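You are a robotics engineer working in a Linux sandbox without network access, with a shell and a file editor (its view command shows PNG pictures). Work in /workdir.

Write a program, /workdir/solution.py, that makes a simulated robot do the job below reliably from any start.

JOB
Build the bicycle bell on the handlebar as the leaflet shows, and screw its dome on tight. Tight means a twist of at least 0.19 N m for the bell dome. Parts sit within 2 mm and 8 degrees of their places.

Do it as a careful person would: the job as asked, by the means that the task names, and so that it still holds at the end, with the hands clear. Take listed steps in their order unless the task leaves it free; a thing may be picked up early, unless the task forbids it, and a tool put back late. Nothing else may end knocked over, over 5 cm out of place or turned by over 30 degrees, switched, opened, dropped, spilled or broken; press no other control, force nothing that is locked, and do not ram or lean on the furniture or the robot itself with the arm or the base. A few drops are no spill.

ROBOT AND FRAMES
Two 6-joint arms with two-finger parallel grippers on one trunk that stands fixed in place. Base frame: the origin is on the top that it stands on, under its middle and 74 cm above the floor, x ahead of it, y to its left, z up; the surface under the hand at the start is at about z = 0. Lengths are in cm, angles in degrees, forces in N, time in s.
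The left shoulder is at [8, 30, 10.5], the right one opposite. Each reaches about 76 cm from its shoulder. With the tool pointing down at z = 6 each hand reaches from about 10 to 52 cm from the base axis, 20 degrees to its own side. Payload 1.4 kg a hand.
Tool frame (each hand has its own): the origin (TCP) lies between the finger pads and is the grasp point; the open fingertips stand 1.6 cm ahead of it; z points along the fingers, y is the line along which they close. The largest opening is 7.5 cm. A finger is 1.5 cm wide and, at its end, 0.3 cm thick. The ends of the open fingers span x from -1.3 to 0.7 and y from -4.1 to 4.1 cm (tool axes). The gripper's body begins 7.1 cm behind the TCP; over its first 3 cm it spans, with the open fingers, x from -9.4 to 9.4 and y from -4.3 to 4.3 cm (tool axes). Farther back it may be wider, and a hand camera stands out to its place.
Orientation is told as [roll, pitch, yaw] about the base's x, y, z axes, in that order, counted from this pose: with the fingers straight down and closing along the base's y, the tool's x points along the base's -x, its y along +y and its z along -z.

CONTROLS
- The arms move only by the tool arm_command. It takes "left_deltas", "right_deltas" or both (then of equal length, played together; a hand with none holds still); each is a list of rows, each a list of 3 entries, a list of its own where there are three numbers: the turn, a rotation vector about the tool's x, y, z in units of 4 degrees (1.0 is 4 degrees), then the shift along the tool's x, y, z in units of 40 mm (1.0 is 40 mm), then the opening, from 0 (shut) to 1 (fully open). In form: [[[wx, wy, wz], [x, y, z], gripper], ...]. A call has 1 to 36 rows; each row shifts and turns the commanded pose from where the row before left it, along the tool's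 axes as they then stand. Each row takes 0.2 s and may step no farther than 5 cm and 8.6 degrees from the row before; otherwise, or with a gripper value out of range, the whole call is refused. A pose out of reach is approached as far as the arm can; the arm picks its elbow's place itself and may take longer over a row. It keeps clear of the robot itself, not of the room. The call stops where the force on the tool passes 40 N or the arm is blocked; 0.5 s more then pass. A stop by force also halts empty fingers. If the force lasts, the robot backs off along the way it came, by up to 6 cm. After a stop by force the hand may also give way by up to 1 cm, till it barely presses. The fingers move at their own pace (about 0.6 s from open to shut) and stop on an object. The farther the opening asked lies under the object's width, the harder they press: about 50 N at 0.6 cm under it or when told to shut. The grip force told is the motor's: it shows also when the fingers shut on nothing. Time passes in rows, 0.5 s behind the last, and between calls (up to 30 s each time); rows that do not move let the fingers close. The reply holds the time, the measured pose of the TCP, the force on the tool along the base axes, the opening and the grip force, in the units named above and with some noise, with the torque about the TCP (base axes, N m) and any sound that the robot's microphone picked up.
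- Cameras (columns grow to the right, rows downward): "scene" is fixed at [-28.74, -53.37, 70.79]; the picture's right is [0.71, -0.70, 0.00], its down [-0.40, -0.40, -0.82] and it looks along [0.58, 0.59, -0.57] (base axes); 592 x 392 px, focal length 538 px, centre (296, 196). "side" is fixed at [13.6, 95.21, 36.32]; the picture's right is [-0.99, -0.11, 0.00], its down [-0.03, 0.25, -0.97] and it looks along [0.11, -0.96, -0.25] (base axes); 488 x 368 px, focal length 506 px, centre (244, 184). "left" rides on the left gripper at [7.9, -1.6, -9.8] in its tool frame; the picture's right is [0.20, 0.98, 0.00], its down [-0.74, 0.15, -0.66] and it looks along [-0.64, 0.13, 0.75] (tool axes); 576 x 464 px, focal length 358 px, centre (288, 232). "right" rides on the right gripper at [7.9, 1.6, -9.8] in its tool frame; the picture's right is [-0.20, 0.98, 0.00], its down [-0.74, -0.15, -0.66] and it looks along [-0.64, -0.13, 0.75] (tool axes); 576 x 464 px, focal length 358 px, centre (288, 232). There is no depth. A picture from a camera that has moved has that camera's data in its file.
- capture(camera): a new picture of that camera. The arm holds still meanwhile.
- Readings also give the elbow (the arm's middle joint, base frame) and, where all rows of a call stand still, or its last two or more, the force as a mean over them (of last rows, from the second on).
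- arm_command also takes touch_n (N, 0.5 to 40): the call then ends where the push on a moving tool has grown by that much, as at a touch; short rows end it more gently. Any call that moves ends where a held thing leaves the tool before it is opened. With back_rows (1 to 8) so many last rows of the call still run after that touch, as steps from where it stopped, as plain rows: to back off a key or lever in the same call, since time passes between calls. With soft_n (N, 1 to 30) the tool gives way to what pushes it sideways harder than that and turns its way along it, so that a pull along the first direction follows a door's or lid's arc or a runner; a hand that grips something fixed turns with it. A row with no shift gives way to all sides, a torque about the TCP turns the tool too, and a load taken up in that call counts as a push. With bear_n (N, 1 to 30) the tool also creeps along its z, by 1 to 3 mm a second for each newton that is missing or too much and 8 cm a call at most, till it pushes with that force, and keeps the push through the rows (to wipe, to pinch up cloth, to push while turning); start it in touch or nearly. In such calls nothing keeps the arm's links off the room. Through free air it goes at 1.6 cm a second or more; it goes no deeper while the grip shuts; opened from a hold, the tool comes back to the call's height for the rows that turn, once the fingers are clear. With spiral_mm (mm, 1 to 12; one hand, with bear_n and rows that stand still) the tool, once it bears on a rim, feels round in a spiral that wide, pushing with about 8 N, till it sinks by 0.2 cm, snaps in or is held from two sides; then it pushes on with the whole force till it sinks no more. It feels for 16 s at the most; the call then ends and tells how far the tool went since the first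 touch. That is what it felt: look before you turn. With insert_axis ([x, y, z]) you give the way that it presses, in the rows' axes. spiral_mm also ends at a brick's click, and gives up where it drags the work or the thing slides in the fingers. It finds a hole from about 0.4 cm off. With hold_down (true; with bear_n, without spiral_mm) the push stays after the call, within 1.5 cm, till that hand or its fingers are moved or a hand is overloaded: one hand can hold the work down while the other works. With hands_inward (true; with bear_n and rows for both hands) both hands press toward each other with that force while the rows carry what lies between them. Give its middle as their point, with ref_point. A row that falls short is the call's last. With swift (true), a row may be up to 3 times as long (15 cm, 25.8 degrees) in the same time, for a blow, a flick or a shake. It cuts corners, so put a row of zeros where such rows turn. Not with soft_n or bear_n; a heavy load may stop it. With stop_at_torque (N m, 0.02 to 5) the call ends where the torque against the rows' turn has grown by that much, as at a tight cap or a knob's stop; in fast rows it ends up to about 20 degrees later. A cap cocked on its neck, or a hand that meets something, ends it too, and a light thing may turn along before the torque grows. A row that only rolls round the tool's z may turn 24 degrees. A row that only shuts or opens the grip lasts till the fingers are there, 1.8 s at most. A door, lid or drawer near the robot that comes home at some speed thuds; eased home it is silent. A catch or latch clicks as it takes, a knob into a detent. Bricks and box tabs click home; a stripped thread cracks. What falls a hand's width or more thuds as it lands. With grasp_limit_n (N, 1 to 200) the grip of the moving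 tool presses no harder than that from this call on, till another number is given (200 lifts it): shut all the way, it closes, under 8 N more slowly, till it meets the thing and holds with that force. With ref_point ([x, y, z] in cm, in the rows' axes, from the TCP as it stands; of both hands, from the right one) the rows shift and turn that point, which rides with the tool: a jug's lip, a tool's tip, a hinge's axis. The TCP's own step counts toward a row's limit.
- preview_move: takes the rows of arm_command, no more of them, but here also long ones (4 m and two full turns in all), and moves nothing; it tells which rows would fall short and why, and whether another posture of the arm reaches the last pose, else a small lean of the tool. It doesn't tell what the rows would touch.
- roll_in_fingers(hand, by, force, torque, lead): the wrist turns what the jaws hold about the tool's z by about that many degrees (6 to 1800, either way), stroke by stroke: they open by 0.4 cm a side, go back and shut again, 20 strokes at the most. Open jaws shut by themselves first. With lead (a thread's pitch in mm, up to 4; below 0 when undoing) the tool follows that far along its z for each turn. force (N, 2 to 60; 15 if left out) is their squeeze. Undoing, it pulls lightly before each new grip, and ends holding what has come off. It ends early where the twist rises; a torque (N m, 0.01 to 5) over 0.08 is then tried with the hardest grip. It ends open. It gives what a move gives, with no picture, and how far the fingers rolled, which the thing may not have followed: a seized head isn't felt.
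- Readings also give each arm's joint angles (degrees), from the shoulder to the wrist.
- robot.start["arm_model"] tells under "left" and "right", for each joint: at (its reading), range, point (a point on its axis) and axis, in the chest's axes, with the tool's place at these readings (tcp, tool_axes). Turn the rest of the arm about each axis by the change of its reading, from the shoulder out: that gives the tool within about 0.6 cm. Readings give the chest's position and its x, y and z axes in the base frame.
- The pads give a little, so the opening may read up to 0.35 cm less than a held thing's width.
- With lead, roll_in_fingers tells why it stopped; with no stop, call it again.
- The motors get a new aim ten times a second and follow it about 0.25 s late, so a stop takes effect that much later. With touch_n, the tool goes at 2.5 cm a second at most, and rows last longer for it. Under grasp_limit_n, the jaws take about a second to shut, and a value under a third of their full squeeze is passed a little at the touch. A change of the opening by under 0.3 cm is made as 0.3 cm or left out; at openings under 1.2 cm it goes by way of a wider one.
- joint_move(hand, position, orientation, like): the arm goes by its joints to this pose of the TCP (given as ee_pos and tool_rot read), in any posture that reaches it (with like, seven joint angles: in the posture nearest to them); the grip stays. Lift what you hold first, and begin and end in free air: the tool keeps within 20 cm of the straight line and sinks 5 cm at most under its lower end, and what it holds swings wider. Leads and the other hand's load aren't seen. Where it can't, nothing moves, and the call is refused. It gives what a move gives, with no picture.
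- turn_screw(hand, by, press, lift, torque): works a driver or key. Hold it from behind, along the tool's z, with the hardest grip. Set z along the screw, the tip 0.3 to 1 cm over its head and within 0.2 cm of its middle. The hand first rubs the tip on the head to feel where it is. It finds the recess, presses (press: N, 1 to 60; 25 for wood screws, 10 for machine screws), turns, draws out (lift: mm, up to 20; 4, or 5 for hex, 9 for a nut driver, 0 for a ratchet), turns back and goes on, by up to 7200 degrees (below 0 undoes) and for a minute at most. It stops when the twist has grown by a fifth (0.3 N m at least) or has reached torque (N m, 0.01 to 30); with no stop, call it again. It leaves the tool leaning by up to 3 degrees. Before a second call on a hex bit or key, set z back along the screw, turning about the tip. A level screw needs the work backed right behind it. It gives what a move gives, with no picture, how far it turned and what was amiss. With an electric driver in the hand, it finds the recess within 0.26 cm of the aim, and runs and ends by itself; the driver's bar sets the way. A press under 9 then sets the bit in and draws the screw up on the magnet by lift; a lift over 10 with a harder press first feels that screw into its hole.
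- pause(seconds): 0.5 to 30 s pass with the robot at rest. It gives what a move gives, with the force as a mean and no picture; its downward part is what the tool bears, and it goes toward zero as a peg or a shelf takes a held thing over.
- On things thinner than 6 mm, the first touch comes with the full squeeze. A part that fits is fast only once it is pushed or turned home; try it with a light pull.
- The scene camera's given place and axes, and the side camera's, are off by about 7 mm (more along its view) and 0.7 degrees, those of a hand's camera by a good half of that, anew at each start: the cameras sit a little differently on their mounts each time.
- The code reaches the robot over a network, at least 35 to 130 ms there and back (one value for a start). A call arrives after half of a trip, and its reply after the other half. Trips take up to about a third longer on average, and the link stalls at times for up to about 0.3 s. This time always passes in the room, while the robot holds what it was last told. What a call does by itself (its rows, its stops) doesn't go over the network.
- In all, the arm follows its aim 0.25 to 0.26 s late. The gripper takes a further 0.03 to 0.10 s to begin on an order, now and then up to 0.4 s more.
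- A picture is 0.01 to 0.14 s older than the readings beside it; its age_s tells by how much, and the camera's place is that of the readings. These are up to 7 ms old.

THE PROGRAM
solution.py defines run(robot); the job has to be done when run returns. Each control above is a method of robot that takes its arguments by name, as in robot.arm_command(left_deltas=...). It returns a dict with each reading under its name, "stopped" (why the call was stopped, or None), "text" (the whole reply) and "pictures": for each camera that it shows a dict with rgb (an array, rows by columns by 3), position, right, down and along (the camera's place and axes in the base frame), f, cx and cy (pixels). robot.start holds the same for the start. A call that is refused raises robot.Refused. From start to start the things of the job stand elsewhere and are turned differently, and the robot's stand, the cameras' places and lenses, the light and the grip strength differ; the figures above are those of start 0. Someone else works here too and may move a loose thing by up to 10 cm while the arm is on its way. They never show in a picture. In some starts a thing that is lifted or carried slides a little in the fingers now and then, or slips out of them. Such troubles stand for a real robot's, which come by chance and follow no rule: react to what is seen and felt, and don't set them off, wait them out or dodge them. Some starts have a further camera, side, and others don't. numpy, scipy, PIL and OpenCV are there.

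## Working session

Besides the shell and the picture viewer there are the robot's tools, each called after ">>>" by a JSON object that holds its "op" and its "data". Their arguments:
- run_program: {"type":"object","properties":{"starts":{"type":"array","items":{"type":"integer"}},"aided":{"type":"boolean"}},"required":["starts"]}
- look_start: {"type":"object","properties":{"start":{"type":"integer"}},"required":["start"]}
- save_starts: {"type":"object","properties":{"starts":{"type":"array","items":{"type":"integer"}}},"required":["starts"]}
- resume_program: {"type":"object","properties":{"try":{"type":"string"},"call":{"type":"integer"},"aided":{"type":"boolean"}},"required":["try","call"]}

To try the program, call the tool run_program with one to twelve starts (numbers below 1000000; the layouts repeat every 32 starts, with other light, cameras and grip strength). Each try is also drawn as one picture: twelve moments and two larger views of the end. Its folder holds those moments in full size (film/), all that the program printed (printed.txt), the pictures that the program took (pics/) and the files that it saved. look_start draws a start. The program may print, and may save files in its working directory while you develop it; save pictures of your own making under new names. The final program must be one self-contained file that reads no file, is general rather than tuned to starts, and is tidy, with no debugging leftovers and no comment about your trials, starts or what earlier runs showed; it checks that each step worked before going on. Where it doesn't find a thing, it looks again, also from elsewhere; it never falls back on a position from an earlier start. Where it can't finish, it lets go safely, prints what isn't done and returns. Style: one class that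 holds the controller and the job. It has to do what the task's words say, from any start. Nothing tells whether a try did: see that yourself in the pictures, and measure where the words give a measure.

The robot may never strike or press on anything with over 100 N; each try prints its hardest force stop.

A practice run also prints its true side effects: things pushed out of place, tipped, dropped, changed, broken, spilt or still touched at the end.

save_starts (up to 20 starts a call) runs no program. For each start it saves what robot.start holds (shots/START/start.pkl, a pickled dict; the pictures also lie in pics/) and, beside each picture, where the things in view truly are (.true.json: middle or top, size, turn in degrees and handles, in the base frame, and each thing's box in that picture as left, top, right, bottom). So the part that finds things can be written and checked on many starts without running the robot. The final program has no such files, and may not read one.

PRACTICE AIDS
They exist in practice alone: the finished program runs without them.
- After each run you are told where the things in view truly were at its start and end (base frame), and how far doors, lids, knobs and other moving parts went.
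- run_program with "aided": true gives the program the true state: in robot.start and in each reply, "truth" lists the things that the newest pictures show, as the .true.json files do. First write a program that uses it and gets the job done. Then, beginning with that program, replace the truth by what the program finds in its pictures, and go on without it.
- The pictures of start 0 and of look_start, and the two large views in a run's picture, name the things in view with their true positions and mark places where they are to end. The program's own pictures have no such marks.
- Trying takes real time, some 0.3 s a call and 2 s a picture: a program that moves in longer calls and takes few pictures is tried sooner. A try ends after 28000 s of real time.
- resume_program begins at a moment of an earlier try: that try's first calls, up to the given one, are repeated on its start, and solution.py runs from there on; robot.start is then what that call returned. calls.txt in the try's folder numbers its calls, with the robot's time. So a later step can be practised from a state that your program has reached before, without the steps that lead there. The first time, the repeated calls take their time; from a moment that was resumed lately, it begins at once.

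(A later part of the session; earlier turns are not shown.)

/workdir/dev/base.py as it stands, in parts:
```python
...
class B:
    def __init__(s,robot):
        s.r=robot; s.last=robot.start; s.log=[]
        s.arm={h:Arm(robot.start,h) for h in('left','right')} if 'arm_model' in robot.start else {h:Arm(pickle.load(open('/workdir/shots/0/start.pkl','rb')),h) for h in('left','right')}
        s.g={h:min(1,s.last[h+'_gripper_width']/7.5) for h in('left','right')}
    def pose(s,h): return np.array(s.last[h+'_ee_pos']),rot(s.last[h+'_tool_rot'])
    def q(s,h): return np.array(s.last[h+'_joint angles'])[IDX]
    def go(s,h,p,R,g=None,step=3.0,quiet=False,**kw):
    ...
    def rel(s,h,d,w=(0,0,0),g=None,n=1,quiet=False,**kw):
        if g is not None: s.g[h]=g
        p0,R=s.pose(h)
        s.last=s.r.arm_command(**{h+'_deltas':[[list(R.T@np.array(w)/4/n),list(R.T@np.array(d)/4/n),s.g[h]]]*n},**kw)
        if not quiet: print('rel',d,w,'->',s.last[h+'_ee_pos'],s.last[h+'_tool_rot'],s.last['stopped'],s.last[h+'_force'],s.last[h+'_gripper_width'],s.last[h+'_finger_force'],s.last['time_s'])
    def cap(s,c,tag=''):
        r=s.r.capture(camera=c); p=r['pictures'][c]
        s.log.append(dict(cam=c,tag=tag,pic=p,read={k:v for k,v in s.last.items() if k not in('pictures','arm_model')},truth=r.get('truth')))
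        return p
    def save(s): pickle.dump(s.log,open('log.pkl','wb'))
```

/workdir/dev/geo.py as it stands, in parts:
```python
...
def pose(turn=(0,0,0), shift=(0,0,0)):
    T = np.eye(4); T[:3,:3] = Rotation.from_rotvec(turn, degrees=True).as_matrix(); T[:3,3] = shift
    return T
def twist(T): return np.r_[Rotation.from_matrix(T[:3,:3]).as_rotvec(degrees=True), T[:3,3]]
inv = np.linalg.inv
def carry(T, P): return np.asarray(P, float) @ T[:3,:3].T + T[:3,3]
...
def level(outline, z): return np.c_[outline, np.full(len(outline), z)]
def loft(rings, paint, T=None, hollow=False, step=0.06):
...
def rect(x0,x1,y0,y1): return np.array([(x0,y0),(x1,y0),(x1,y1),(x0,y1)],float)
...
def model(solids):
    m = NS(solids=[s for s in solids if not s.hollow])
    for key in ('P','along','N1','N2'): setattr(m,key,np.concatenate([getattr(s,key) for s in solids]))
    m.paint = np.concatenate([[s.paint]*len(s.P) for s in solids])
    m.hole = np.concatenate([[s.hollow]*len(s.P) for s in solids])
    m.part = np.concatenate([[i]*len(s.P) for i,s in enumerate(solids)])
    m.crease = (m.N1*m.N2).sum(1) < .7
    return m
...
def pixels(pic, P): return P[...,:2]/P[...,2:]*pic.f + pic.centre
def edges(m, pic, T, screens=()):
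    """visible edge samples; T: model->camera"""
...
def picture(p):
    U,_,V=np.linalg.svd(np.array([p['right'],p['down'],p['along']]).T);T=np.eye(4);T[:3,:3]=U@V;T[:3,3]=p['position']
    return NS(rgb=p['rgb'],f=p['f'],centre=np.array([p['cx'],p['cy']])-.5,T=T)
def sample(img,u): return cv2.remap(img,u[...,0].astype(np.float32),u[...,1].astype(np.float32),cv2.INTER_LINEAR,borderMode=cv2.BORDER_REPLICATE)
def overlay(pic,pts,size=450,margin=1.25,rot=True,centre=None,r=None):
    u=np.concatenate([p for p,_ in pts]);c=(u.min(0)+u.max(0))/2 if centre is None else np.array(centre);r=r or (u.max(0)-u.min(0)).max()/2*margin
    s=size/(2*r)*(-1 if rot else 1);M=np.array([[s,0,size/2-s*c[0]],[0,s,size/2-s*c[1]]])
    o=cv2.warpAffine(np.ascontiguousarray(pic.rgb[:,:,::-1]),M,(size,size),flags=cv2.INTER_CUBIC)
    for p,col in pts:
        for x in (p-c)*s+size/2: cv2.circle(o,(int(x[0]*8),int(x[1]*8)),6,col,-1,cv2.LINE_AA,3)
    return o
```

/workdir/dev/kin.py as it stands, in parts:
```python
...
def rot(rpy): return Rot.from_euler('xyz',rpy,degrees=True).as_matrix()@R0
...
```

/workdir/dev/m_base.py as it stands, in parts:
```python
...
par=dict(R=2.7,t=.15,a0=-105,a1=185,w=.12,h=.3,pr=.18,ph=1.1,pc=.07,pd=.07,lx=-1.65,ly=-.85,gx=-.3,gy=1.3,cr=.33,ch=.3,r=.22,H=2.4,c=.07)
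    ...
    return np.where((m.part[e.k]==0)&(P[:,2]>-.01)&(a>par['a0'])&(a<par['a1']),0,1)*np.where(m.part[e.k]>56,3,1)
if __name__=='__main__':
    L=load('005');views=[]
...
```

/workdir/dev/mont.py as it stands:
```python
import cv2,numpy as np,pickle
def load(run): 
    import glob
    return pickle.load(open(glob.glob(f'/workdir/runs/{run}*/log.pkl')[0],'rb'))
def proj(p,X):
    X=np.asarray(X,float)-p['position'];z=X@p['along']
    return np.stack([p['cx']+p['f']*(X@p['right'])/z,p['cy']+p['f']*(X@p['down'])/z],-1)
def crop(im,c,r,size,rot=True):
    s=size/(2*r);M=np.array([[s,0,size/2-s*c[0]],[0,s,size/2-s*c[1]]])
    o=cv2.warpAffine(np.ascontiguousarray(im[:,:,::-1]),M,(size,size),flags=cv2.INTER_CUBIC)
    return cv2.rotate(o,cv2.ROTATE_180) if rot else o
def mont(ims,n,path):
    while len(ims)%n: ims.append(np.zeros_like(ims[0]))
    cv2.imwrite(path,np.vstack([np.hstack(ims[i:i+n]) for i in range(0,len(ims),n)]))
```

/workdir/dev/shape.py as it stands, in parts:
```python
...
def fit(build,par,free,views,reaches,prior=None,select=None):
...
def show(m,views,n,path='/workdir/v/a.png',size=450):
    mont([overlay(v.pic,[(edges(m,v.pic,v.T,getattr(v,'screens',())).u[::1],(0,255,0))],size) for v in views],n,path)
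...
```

View /workdir/v/a.png

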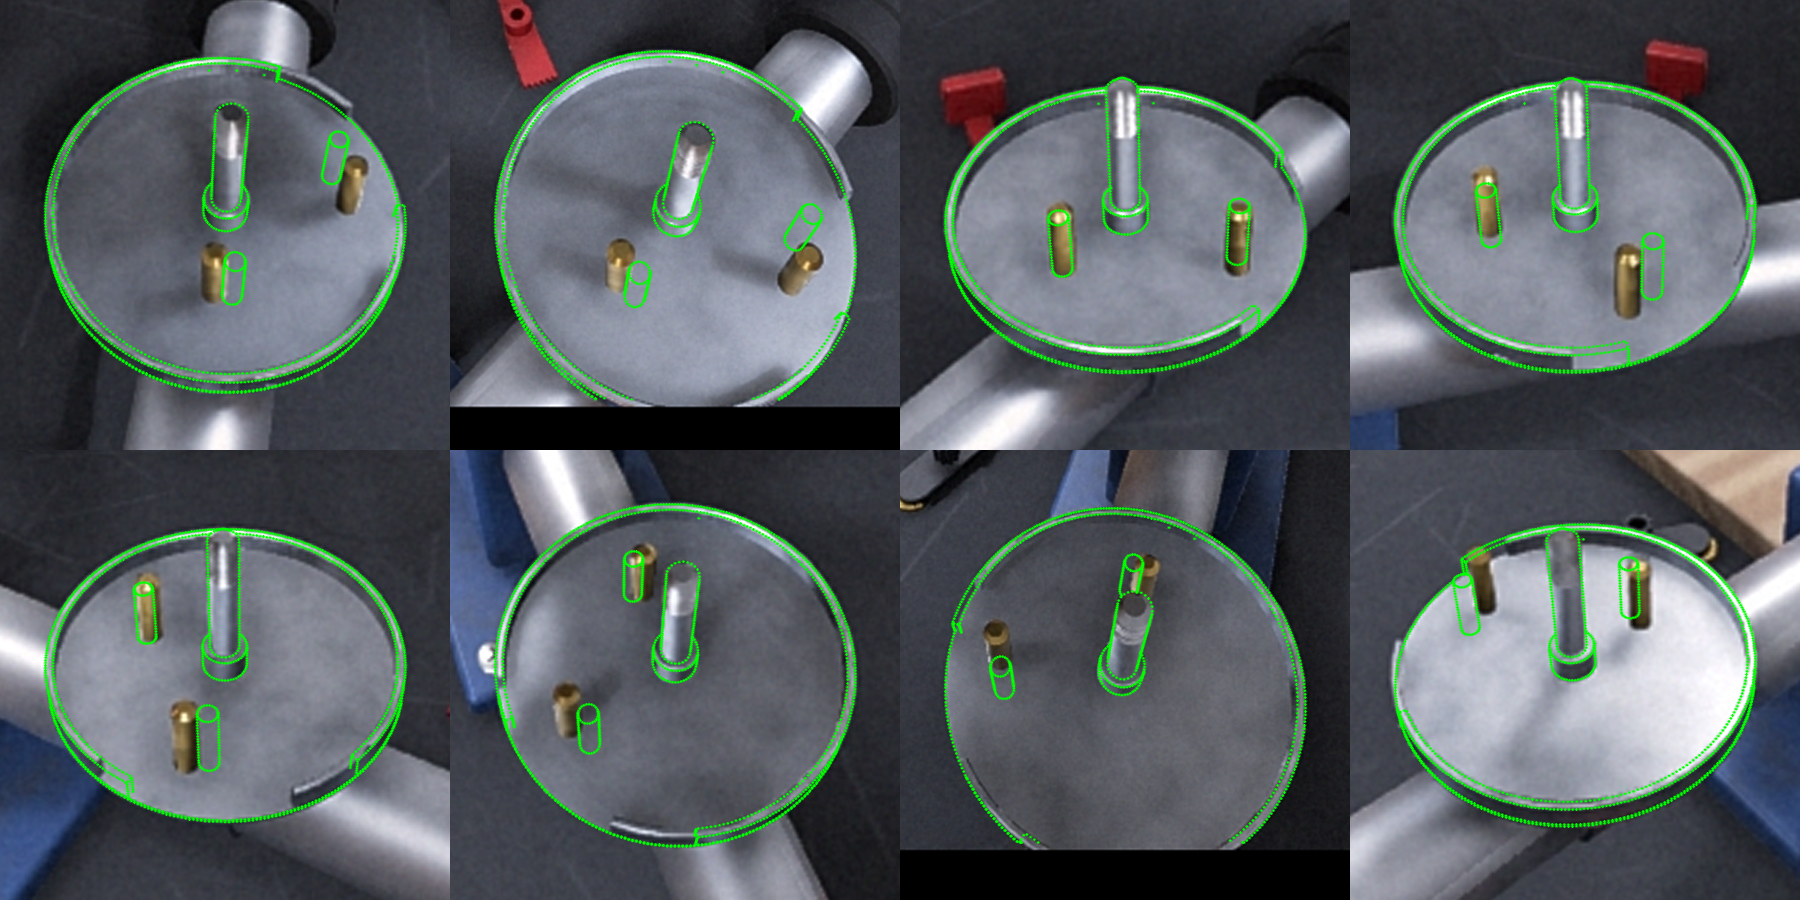

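```bash
cd /workdir/dev; cat > m_base2.py <<'E'
from m_base import *
import m_base
L=load('005');p0,Ts=pickle.load(open('base.pkl','rb'));views=[];A=[]
for l,T in zip(L,Ts):
    pic=picture(l['pic']);T=T@pose([0,0,-twist(pic.T@T)[2]]);v=NS(pic=pic,T=T);views.append(v)
    r=pic.rgb.astype(float)+10;y=((r[...,0]+r[...,1])/2/r[...,2]>1.35)&(r[...,1]>.7*r[...,0])
    n,lab,st,c=cv2.connectedComponentsWithStats(y.astype(np.uint8));o=[]
    for u in c[1:][st[1:,4]>30]:
        C=inv(T);d=C[:3,:3]@np.r_[(u-pic.centre)/pic.f,1];X=C[:3,3]+d*(.55-C[2,3])/d[2]
        if np.hypot(*X[:2])<2.3:o.append(X[:2])
    o.sort(key=lambda x:x[1])
    if len(o)==2:
        A.append(np.ravel(o));v.o=np.array(o)
A=np.median(A,0);print(A)
par.update(lx=A[0],ly=A[1],gx=A[2],gy=A[3],H=2.65,ch=.38,h=.34,ph=1.15,a0=-120,a1=175)
fit(build,par,['lx','gy','gx','ph','H'],views,[4,4,3,3,3],select=select)
m=fit(build,par,[k for k in par if k not in('R','gx','t','pd','pc')],views,[3,3,2,2,2,1.5,1.5],select=select)
show(m,[views[i] for i in(0,3,4,7,10,11,15,19)],4)
pickle.dump((par,[v.T for v in views]),open('/workdir/dev/base2.pkl','wb'))
print(np.round([twist(v.pic.T@v.T) for v in views],2))
E
python3 m_base2.py
```

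```text
[-1.80634458 -0.36070196  0.02752508  1.32920849]
rms [0.51 0.51 0.47 0.51 0.51 0.53 0.56 0.55 0.54 0.44 0.52 0.5  0.51 0.49
 0.46 0.51 0.56 0.48 0.56 0.49]
{'lx': -1.832, 'gy': 1.307, 'gx': 0.022, 'ph': 1.195, 'H': 2.624}
rms [0.32 0.29 0.31 0.34 0.31 0.34 0.35 0.31 0.33 0.31 0.33 0.33 0.32 0.3
 0.3  0.33 0.34 0.32 0.34 0.32]
{'a0': -120.006, 'a1': 174.987, 'w': 0.112, 'h': 0.319, 'pr': 0.176, 'ph': 1.184, 'lx': -1.833, 'ly': -0.359, 'gy': 1.308, 'cr': 0.347, 'ch': 0.376, 'r': 0.225, 'H': 2.731, 'c': 0.214}
[[ 1.13 -1.06  0.9  30.22 -5.64  8.14]
 [ 1.27 -1.01  0.66 30.34 -5.91  8.03]
 [ 1.14 -0.78  0.73 30.29 -5.73  8.06]
 [ 1.42 -0.96  0.6  30.5  -5.97  7.92]
 [ 1.52 -1.22  0.76 30.12 -5.51  8.22]
 [ 1.25 -0.7   1.07 30.39 -5.85  8.05]
 [ 1.72 -0.34  0.34 30.59 -5.89  7.88]
 [ 1.96 -1.25  0.31 30.25 -5.65  8.19]
 [ 1.95 -0.8   0.45 30.5  -5.75  8.03]
 [ 1.83 -0.27  0.56 30.57 -5.67  7.93]
 [ 2.15 -0.96  0.66 30.41 -5.7   8.21]
 [ 1.96 -0.14  0.81 30.4  -5.57  8.07]
 [ 1.81 -0.12  0.87 30.43 -5.37  7.9 ]
 [ 2.06 -0.5   0.54 30.62 -5.74  8.25]
 [ 2.41  0.49  1.19 30.39 -5.43  8.09]
 [ 1.81  0.26  0.73 30.27 -5.24  7.97]
 [ 1.38  0.15  0.74 30.68 -5.62  8.24]
 [ 2.27  0.33  0.73 30.34 -5.26  8.14]
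 [ 1.46  0.16  0.95 30.19 -5.26  8.01]
 [ 1.56  0.47  0.49 30.49 -5.54  8.09]]
```

View /workdir/v/a.png

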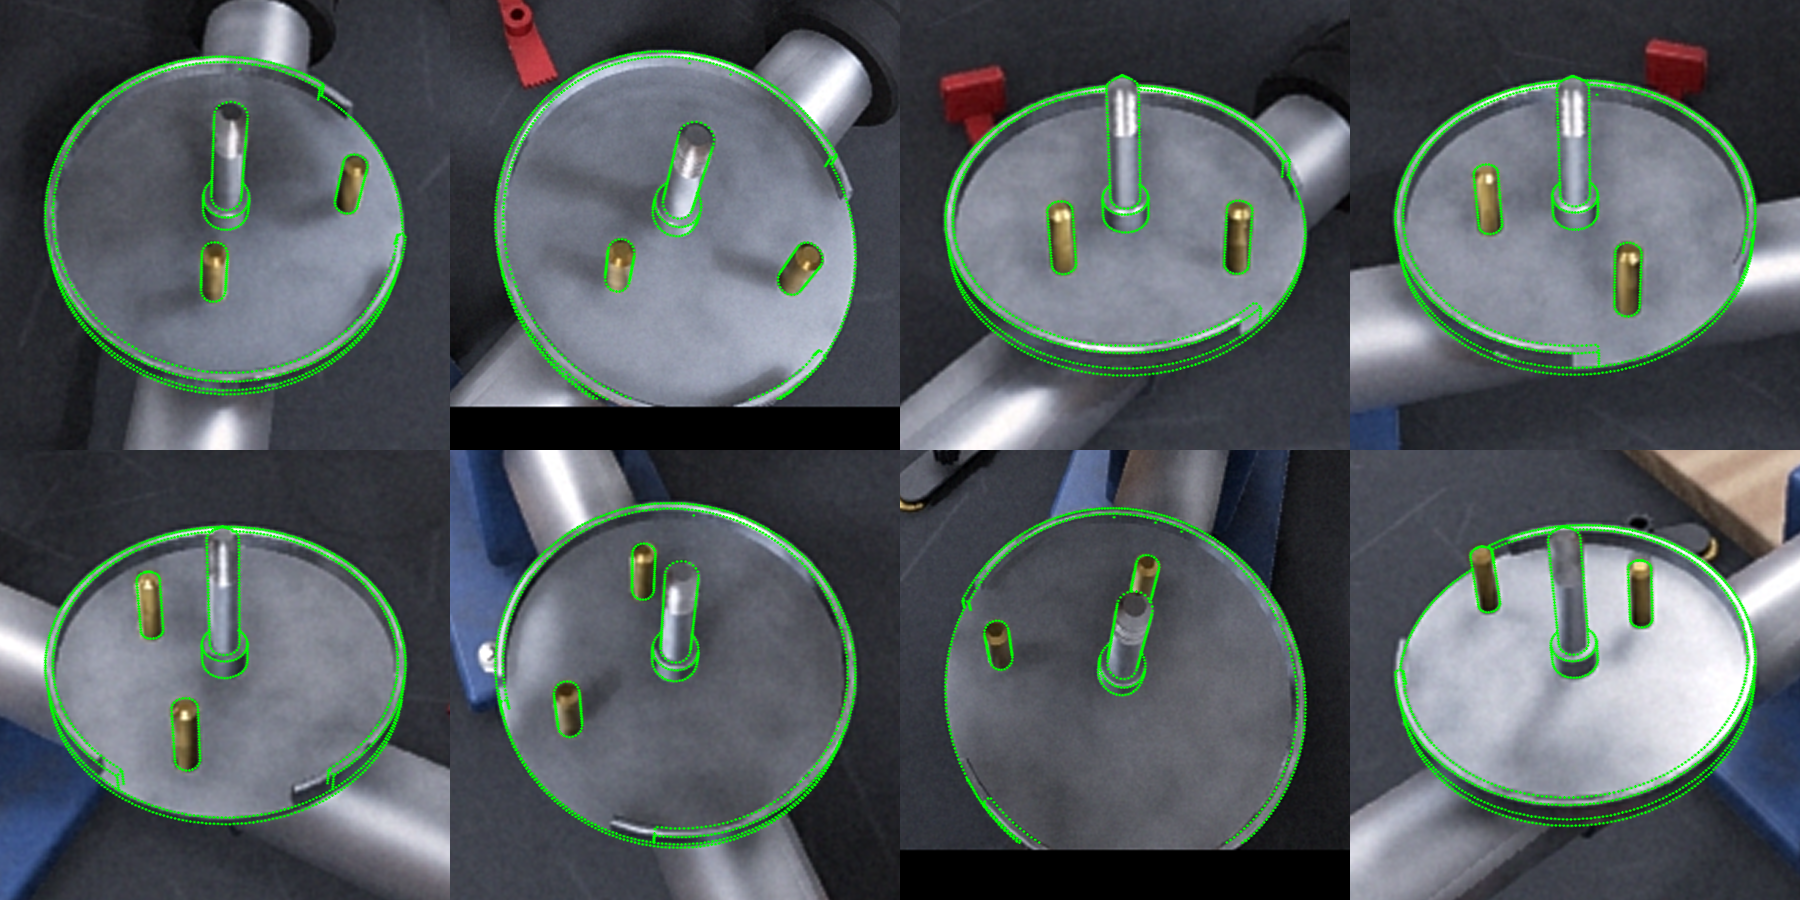

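```bash
cd /workdir/dev; cat > t2.py <<'E'
from shape import *
L=load('005');p0,Ts=pickle.load(open('base2.pkl','rb'))
def ortho(pic,T,z,x0,x1,y0,y1,s=40):
    xs=np.arange(x1,x0,-1/s);ys=np.arange(y1,y0,-1/s)
    X=np.stack(list(np.meshgrid(xs,ys,indexing='ij'))+[np.full((len(xs),len(ys)),z)],-1)
    o=sample(np.ascontiguousarray(pic.rgb[:,:,::-1]),pixels(pic,carry(T,X)))
    o=(255*(o/255.)**.7).astype(np.uint8)
    for x in range(int(x0),int(x1)+1,2): cv2.putText(o,'%d-'%x,(0,int((x1-x)*s)+4),0,.45,(0,255,255),1)
    for y in range(int(y0),int(y1)+1,2): cv2.putText(o,'|%d'%y,(int((y1-y)*s)-2,12),0,.45,(0,255,255),1)
    return o
ims=[]
for i,z in((5,-6.7),(8,-6.7),(18,-6.7),(5,-.5),(8,-.5),(18,-.5)):
    ims.append(ortho(picture(L[i]['pic']),Ts[i],z,-6,6,0,14))
mont(ims,3,'/workdir/v/a.png')
E
python3 t2.py
```

```text
(no output)
```

View /workdir/v/a.png

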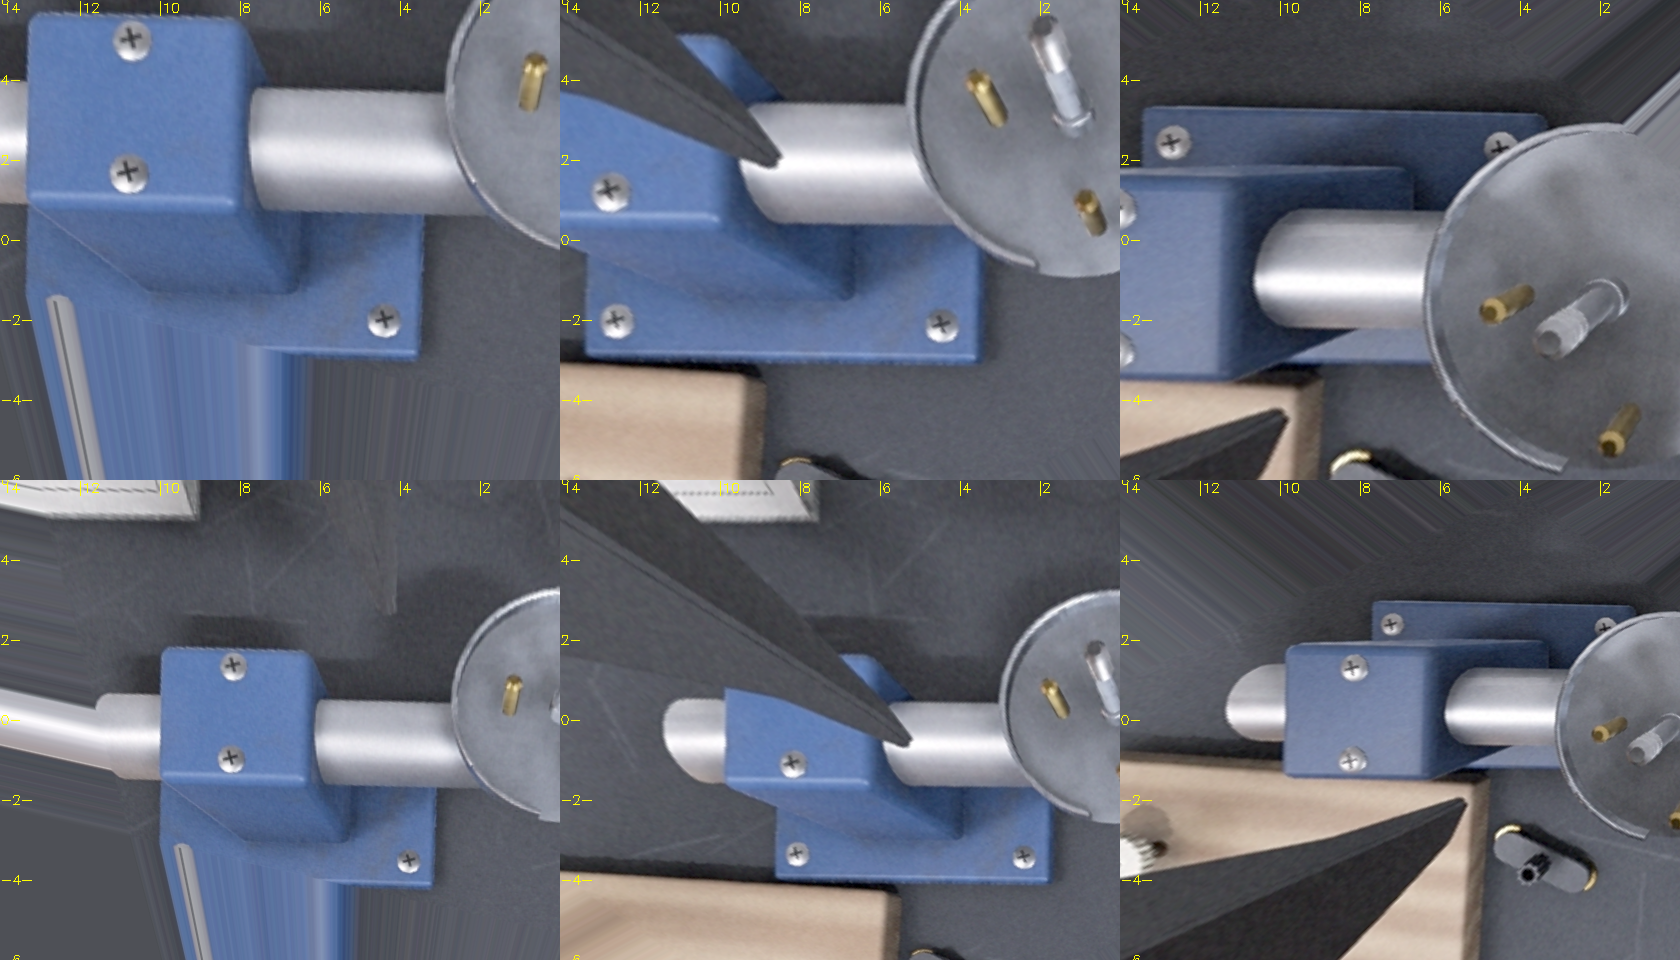

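```bash
cd /workdir; cat > solution.py <<'E'
import sys;sys.path.insert(0,'/workdir/dev')
from base import *
def run(robot):
    b=B(robot)
    b.go('left',[28,28,16],rot([0,-10,0]))
    b.go('left',[30,26,20],rot([0,-25,0]))
    for g in (1,.75,.5,.25,.1,0):
        b.rel('left',[0,0,0],g=g,n=4);b.cap('left','fingers')
    b.rel('left',[0,0,0],g=1,n=4)
    for y,z in((39,14),(29,14),(19,14),(39,24),(29,24),(19,24)):
        b.go('left',[37 if z<20 else 42,y,z],rot([0,-25,0]));b.cap('left','leaflet')
    b.go('left',[28,24,16],rot([0,-10,0]))
    b.go('right',[24,-12,14],rot([0,0,30]))
    b.go('right',[20,-3,11],rot([0,0,-25]),g=.4)
    b.go('left',[19,8,12],rot([0,-45,-70]))
    b.go('left',[19,4.5,10],rot([0,-45,-80]))
    for yaw in (-25,10,40,70,100,130,160):
        b.go('right',[20,-3,11],rot([0,0,yaw]));b.cap('left','other')
    b.go('right',[20,-3,11],rot([0,0,100]),g=0);b.rel('right',[0,0,0],n=3);b.cap('left','other');b.cap('side','other')
    b.go('right',[20,-3,11],rot([0,0,10]),g=0);b.cap('left','other');b.cap('side','other')
    b.save()
E
```

```text
(no output)
```

>>> {"op": "run_program", "data": {"starts": [0]}}

```text
start 0: the program ran to its end; ended at 47 s after 53 calls; force stops 0; side effects: none; picture: runs/007_start0/film.png
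truly, at the start (base frame, cm): thumb lever middle [39.3, -10.0, 0.7], turned 24.0 degrees; gear middle [24.2, 14.8, 2.0], turned -93.0 degrees; bridge middle [18.1, 7.6, 2.2], turned -93.0 degrees; striker middle [23.6, 0.9, 0.7], turned -114.0 degrees; bell dome middle [22.8, -19.9, 1.3], turned 95.0 degrees; bell leaflet middle [50.1, 27.8, 13.3], turned -89.0 degrees; bell parts board middle [21.0, 10.9, 1.1], turned -93.0 degrees
truly, at the end (base frame, cm): thumb lever middle [39.3, -10.0, 0.7], turned 24.0 degrees; gear middle [24.2, 14.8, 2.0], turned -93.0 degrees; bridge middle [18.1, 7.6, 2.2], turned -93.0 degrees; striker middle [23.6, 0.9, 0.7], turned -114.0 degrees; bell dome middle [22.8, -19.9, 1.3], turned 95.0 degrees; bell parts board middle [21.0, 10.9, 1.1], turned -93.0 degrees; bell leaflet middle [50.1, 27.8, 13.3], turned -89.0 degrees
 2.0] 7.49 23.0 []
go [42. 19. 24.] [  0. -25.   0.] -> [42.11, 18.89, 24.15] [-0.1, -25.4, -0.2] None [1.4, -0.3, 1.9] 7.49 24.7 []
go [28. 24. 16.] [  0. -10.   0.] -> [28.0, 24.13, 16.07] [0.3, -9.5, 0.4] None [1.7, -1.0, 0.6] 7.49 26.5 []
go [ 24. -12.  14.] [ 0.  0. 30.] -> [24.11, -11.97, 13.69] [0.4, 0.4, 30.1] None [0.1, 0.5, -0.3] 7.49 28.7 []
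go [20. -3. 11.] [  0.   0. -25.] -> [20.02, -3.23, 11.41] [0.2, -0.3, -25.2] None [0.6, 0.5, 1.3] 3.02 30.9 []
go [19.  8. 12.] [  0. -45. -70.] -> [19.06, 8.07, 11.89] [0.2, -45.0, -69.9] None [0.1, 0.1, 0.4] 7.49 33.9 []
go [19.   4.5 10. ] [ -0. -45. -80.] -> [18.91, 4.56, 9.8] [0.2, -44.9, -80.0] None [-0.2, 0.8, -0.3] 7.49 34.9 []
go [20. -3. 11.] [  0.   0. -25.] -> [20.08, -2.94, 11.04] [0.3, -0.4, -25.0] None [0.3, -1.0, -0.8] 3.02 35.6 []
go [20. -3. 11.] [ 0.  0. 10.] -> [20.07, -2.95, 10.81] [-0.3, 0.2, 9.3] None [0.6, 1.5, -0.8] 3.02 37.5 []
go [20. -3. 11.] [ 0.  0. 40.] -> [21.36, -4.46, 10.67] [-3.7, 0.1, 35.8] None [6.9, -4.7, -1.5] 3.02 39.2 []
go [20. -3. 11.] [ 0.  0. 70.] -> [21.45, -4.62, 10.71] [-4.0, 0.8, 38.0] None [6.1, -7.4, -2.3] 3.02 40.0 ['right hand out of reach, approached as far as the arm can: row 1 (row 1: the arm would meet the other arm; short by 0.3 cm and 4.0 degrees)']
go [20. -3. 11.] [  0.   0. 100.] -> [21.46, -4.62, 10.71] [-4.0, 0.8, 38.0] None [7.5, -5.8, -2.3] 3.02 40.9 ['right hand out of reach, approached as far as the arm can: row 1 (row 1: the arm would meet the other arm; short by 0.3 cm and 7.0 degrees)']
go [20. -3. 11.] [  0.   0. 130.] -> [21.46, -4.62, 10.71] [-4.0, 0.8, 38.0] None [6.3, -7.5, -2.1] 3.02 41.8 ['right hand out of reach, approached as far as the arm can: row 1 (row 1: the arm would meet the other arm; short by 0.2 cm and 7.0 degrees)']
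go [20. -3. 11.] [  0.   0. 160.] -> [21.46, -4.62, 10.71] [-4.0, 0.8, 38.0] None [6.1, -6.8, -3.2] 3.02 42.6 ['right hand out of reach, approached as far as the arm can: row 1 (row 1: the arm would meet the other arm; short by 0.1 cm and 7.0 degrees)']
go [20. -3. 11.] [  0.   0. 100.] -> [21.5, -4.65, 10.71] [-4.0, 0.8, 38.3] None [6.0, -6.8, -2.4] 0.0 44.0 ['right hand out of reach, approached as far as the arm can: row 1 (row 1: the arm would meet the other arm; short by 0.2 cm and 7.0 degrees)']
rel [0, 0, 0] (0, 0, 0) -> [21.5, -4.65, 10.71] [-4.0, 0.8, 38.3] None [5.8, -6.6, -2.5] 0.0 36.4 45.2
go [20. -3. 11.] [ 0.  0. 10.] -> [18.41, -1.91, 11.34] [2.7, 1.7, 14.1] None [1.7, 0.0, 1.7] 0.0 46.9 []
```

```bash
cd /workdir; python3 - <<'E'
import sys;sys.path.insert(0,'dev')
from mont import *
L=load('007');ims=[]
print([l['tag'] for l in L])
for i in (0,2,4,12,13,21):
    o=cv2.rotate(L[i]['pic']['rgb'][:,:,::-1],cv2.ROTATE_180);o=(255*(o/255.)**.6).astype(np.uint8);ims.append(o)
mont(ims,3,'v/a.png')
E
```

```text
['fingers', 'fingers', 'fingers', 'fingers', 'fingers', 'fingers', 'leaflet', 'leaflet', 'leaflet', 'leaflet', 'leaflet', 'leaflet', 'other', 'other', 'other', 'other', 'other', 'other', 'other', 'other', 'other', 'other', 'other']
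```

View /workdir/v/a.png

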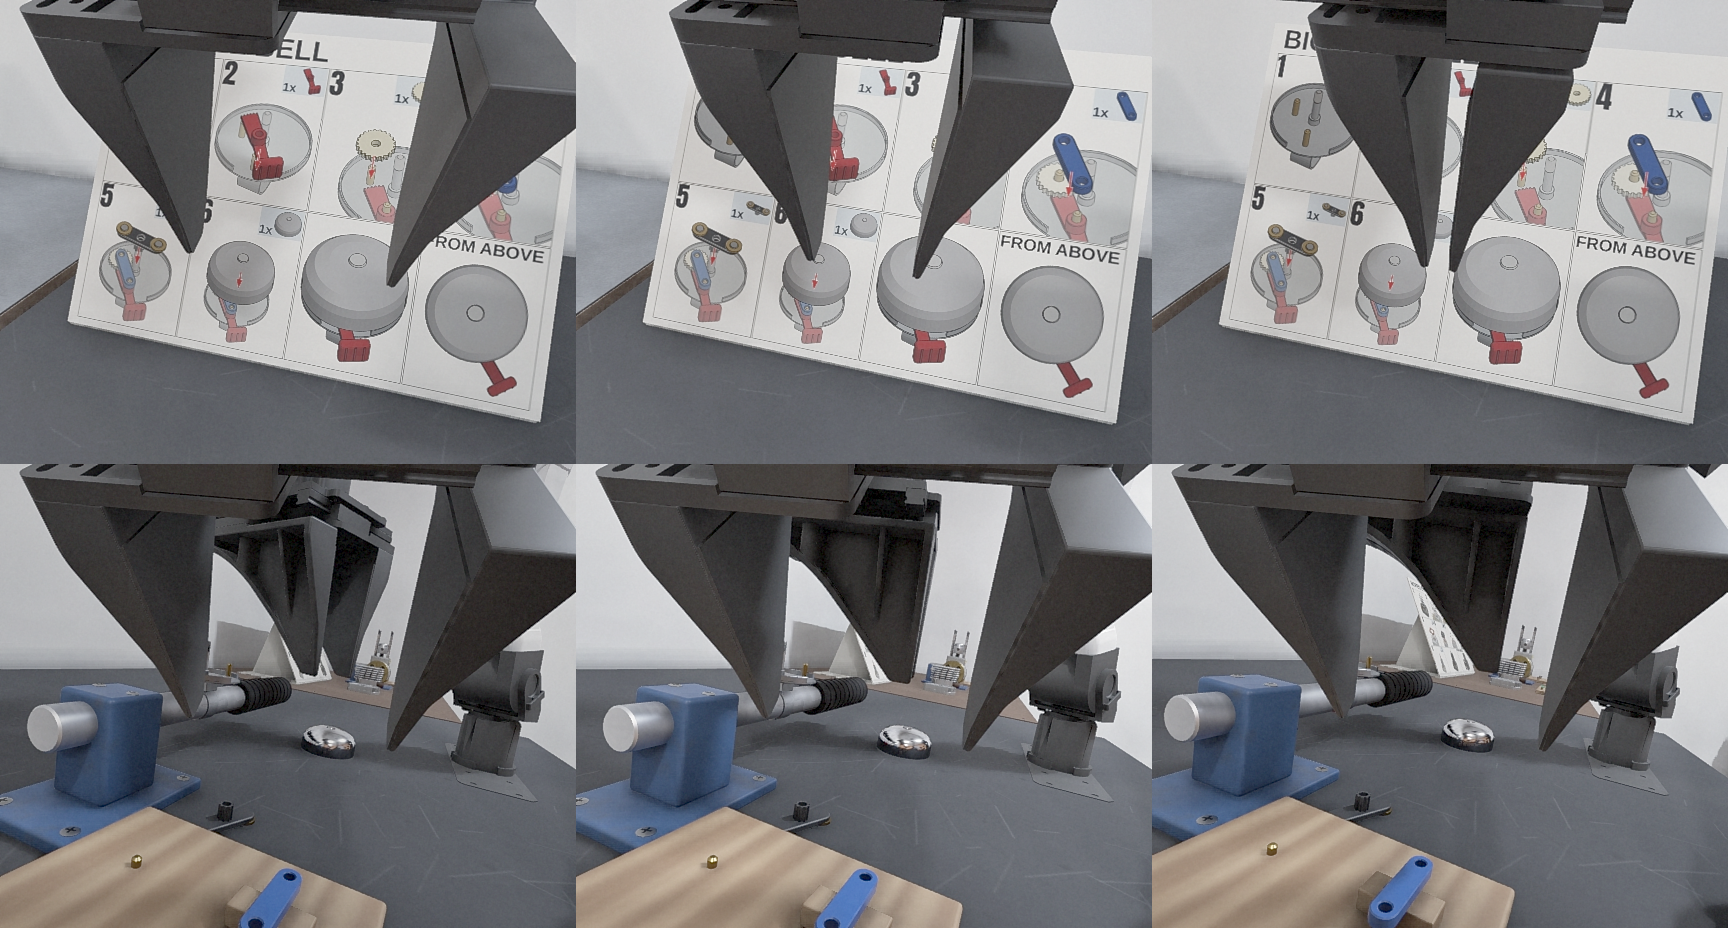

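```bash
cd /workdir/dev; cat > m_fing.py <<'E'
from shape import *
from kin import rot
ZS=[1.6,0.6,-.4,-1.4,-2.9,-4.6]
def finger(p,w):
    S=[]
    for sg in(1,-1):
        rings=[]
        for i,z in enumerate(ZS):
            a,b,t=p[f'a{i}'],p[f'b{i}'],p[f't{i}']
            r=rect(a,b,w/2,w/2+t) if sg>0 else rect(a,b,-w/2-t,-w/2)
            rings.append(level(r,z))
        for i in range(len(ZS)-1):
            s=loft([rings[i+1],rings[i]],'finger',step=.1)
            keep=(np.abs(s.along[:,2])>.3)|(s.P[:,2]>1.59)
            for key in('P','along','N1','N2'): setattr(s,key,getattr(s,key)[keep])
            S.append(s)
    return model(S)
par={}
for i,(a,b,t) in enumerate([(-.5,.45,.2),(-.9,.55,.3),(-1.3,.7,.5),(-1.8,.8,.9),(-2.7,.95,1.5),(-3.8,1.2,2.3)]): par.update({f'a{i}':a,f'b{i}':b,f't{i}':t})
def tool(l,h):
    T=np.eye(4);T[:3,:3]=rot(l['read'][h+'_tool_rot']);T[:3,3]=l['read'][h+'_ee_pos'];return T
if __name__=='__main__':
    L=load('007');ims=[]
    for i,h in((0,'left'),(2,'left'),(4,'left'),(12,'right'),(13,'right'),(21,'right')):
        l=L[i];pic=picture(l['pic']);T=inv(pic.T)@tool(l,h);m=finger(par,l['read'][h+'_gripper_width'])
        if h=='left':print(np.round(twist(inv(T)),3),l['read'][h+'_gripper_width'])
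        pic.rgb=(255*(pic.rgb/255.)**.6).astype(np.uint8)
        ims.append(overlay(pic,[(edges(m,pic,T).u,(0,255,0))],600))
    mont(ims,3,'/workdir/v/a.png')
E
python3 m_fing.py; python3 - <<'E'
import sys;sys.path.insert(0,'/workdir/dev')
from mont import *
L=load('007');ims=[]
for i in range(6,12):
    o=cv2.rotate(L[i]['pic']['rgb'][:,:,::-1],cv2.ROTATE_180);ims.append(o)
mont(ims,3,'/workdir/v/b.png')
E
```

```text
[-34.394 -28.013  74.693   7.862  -1.692  -9.762] 7.49
[-34.407 -27.904  74.693   7.854  -1.719  -9.754] 3.82
[-34.41  -27.927  74.679   7.862  -1.707  -9.756] 0.79
```

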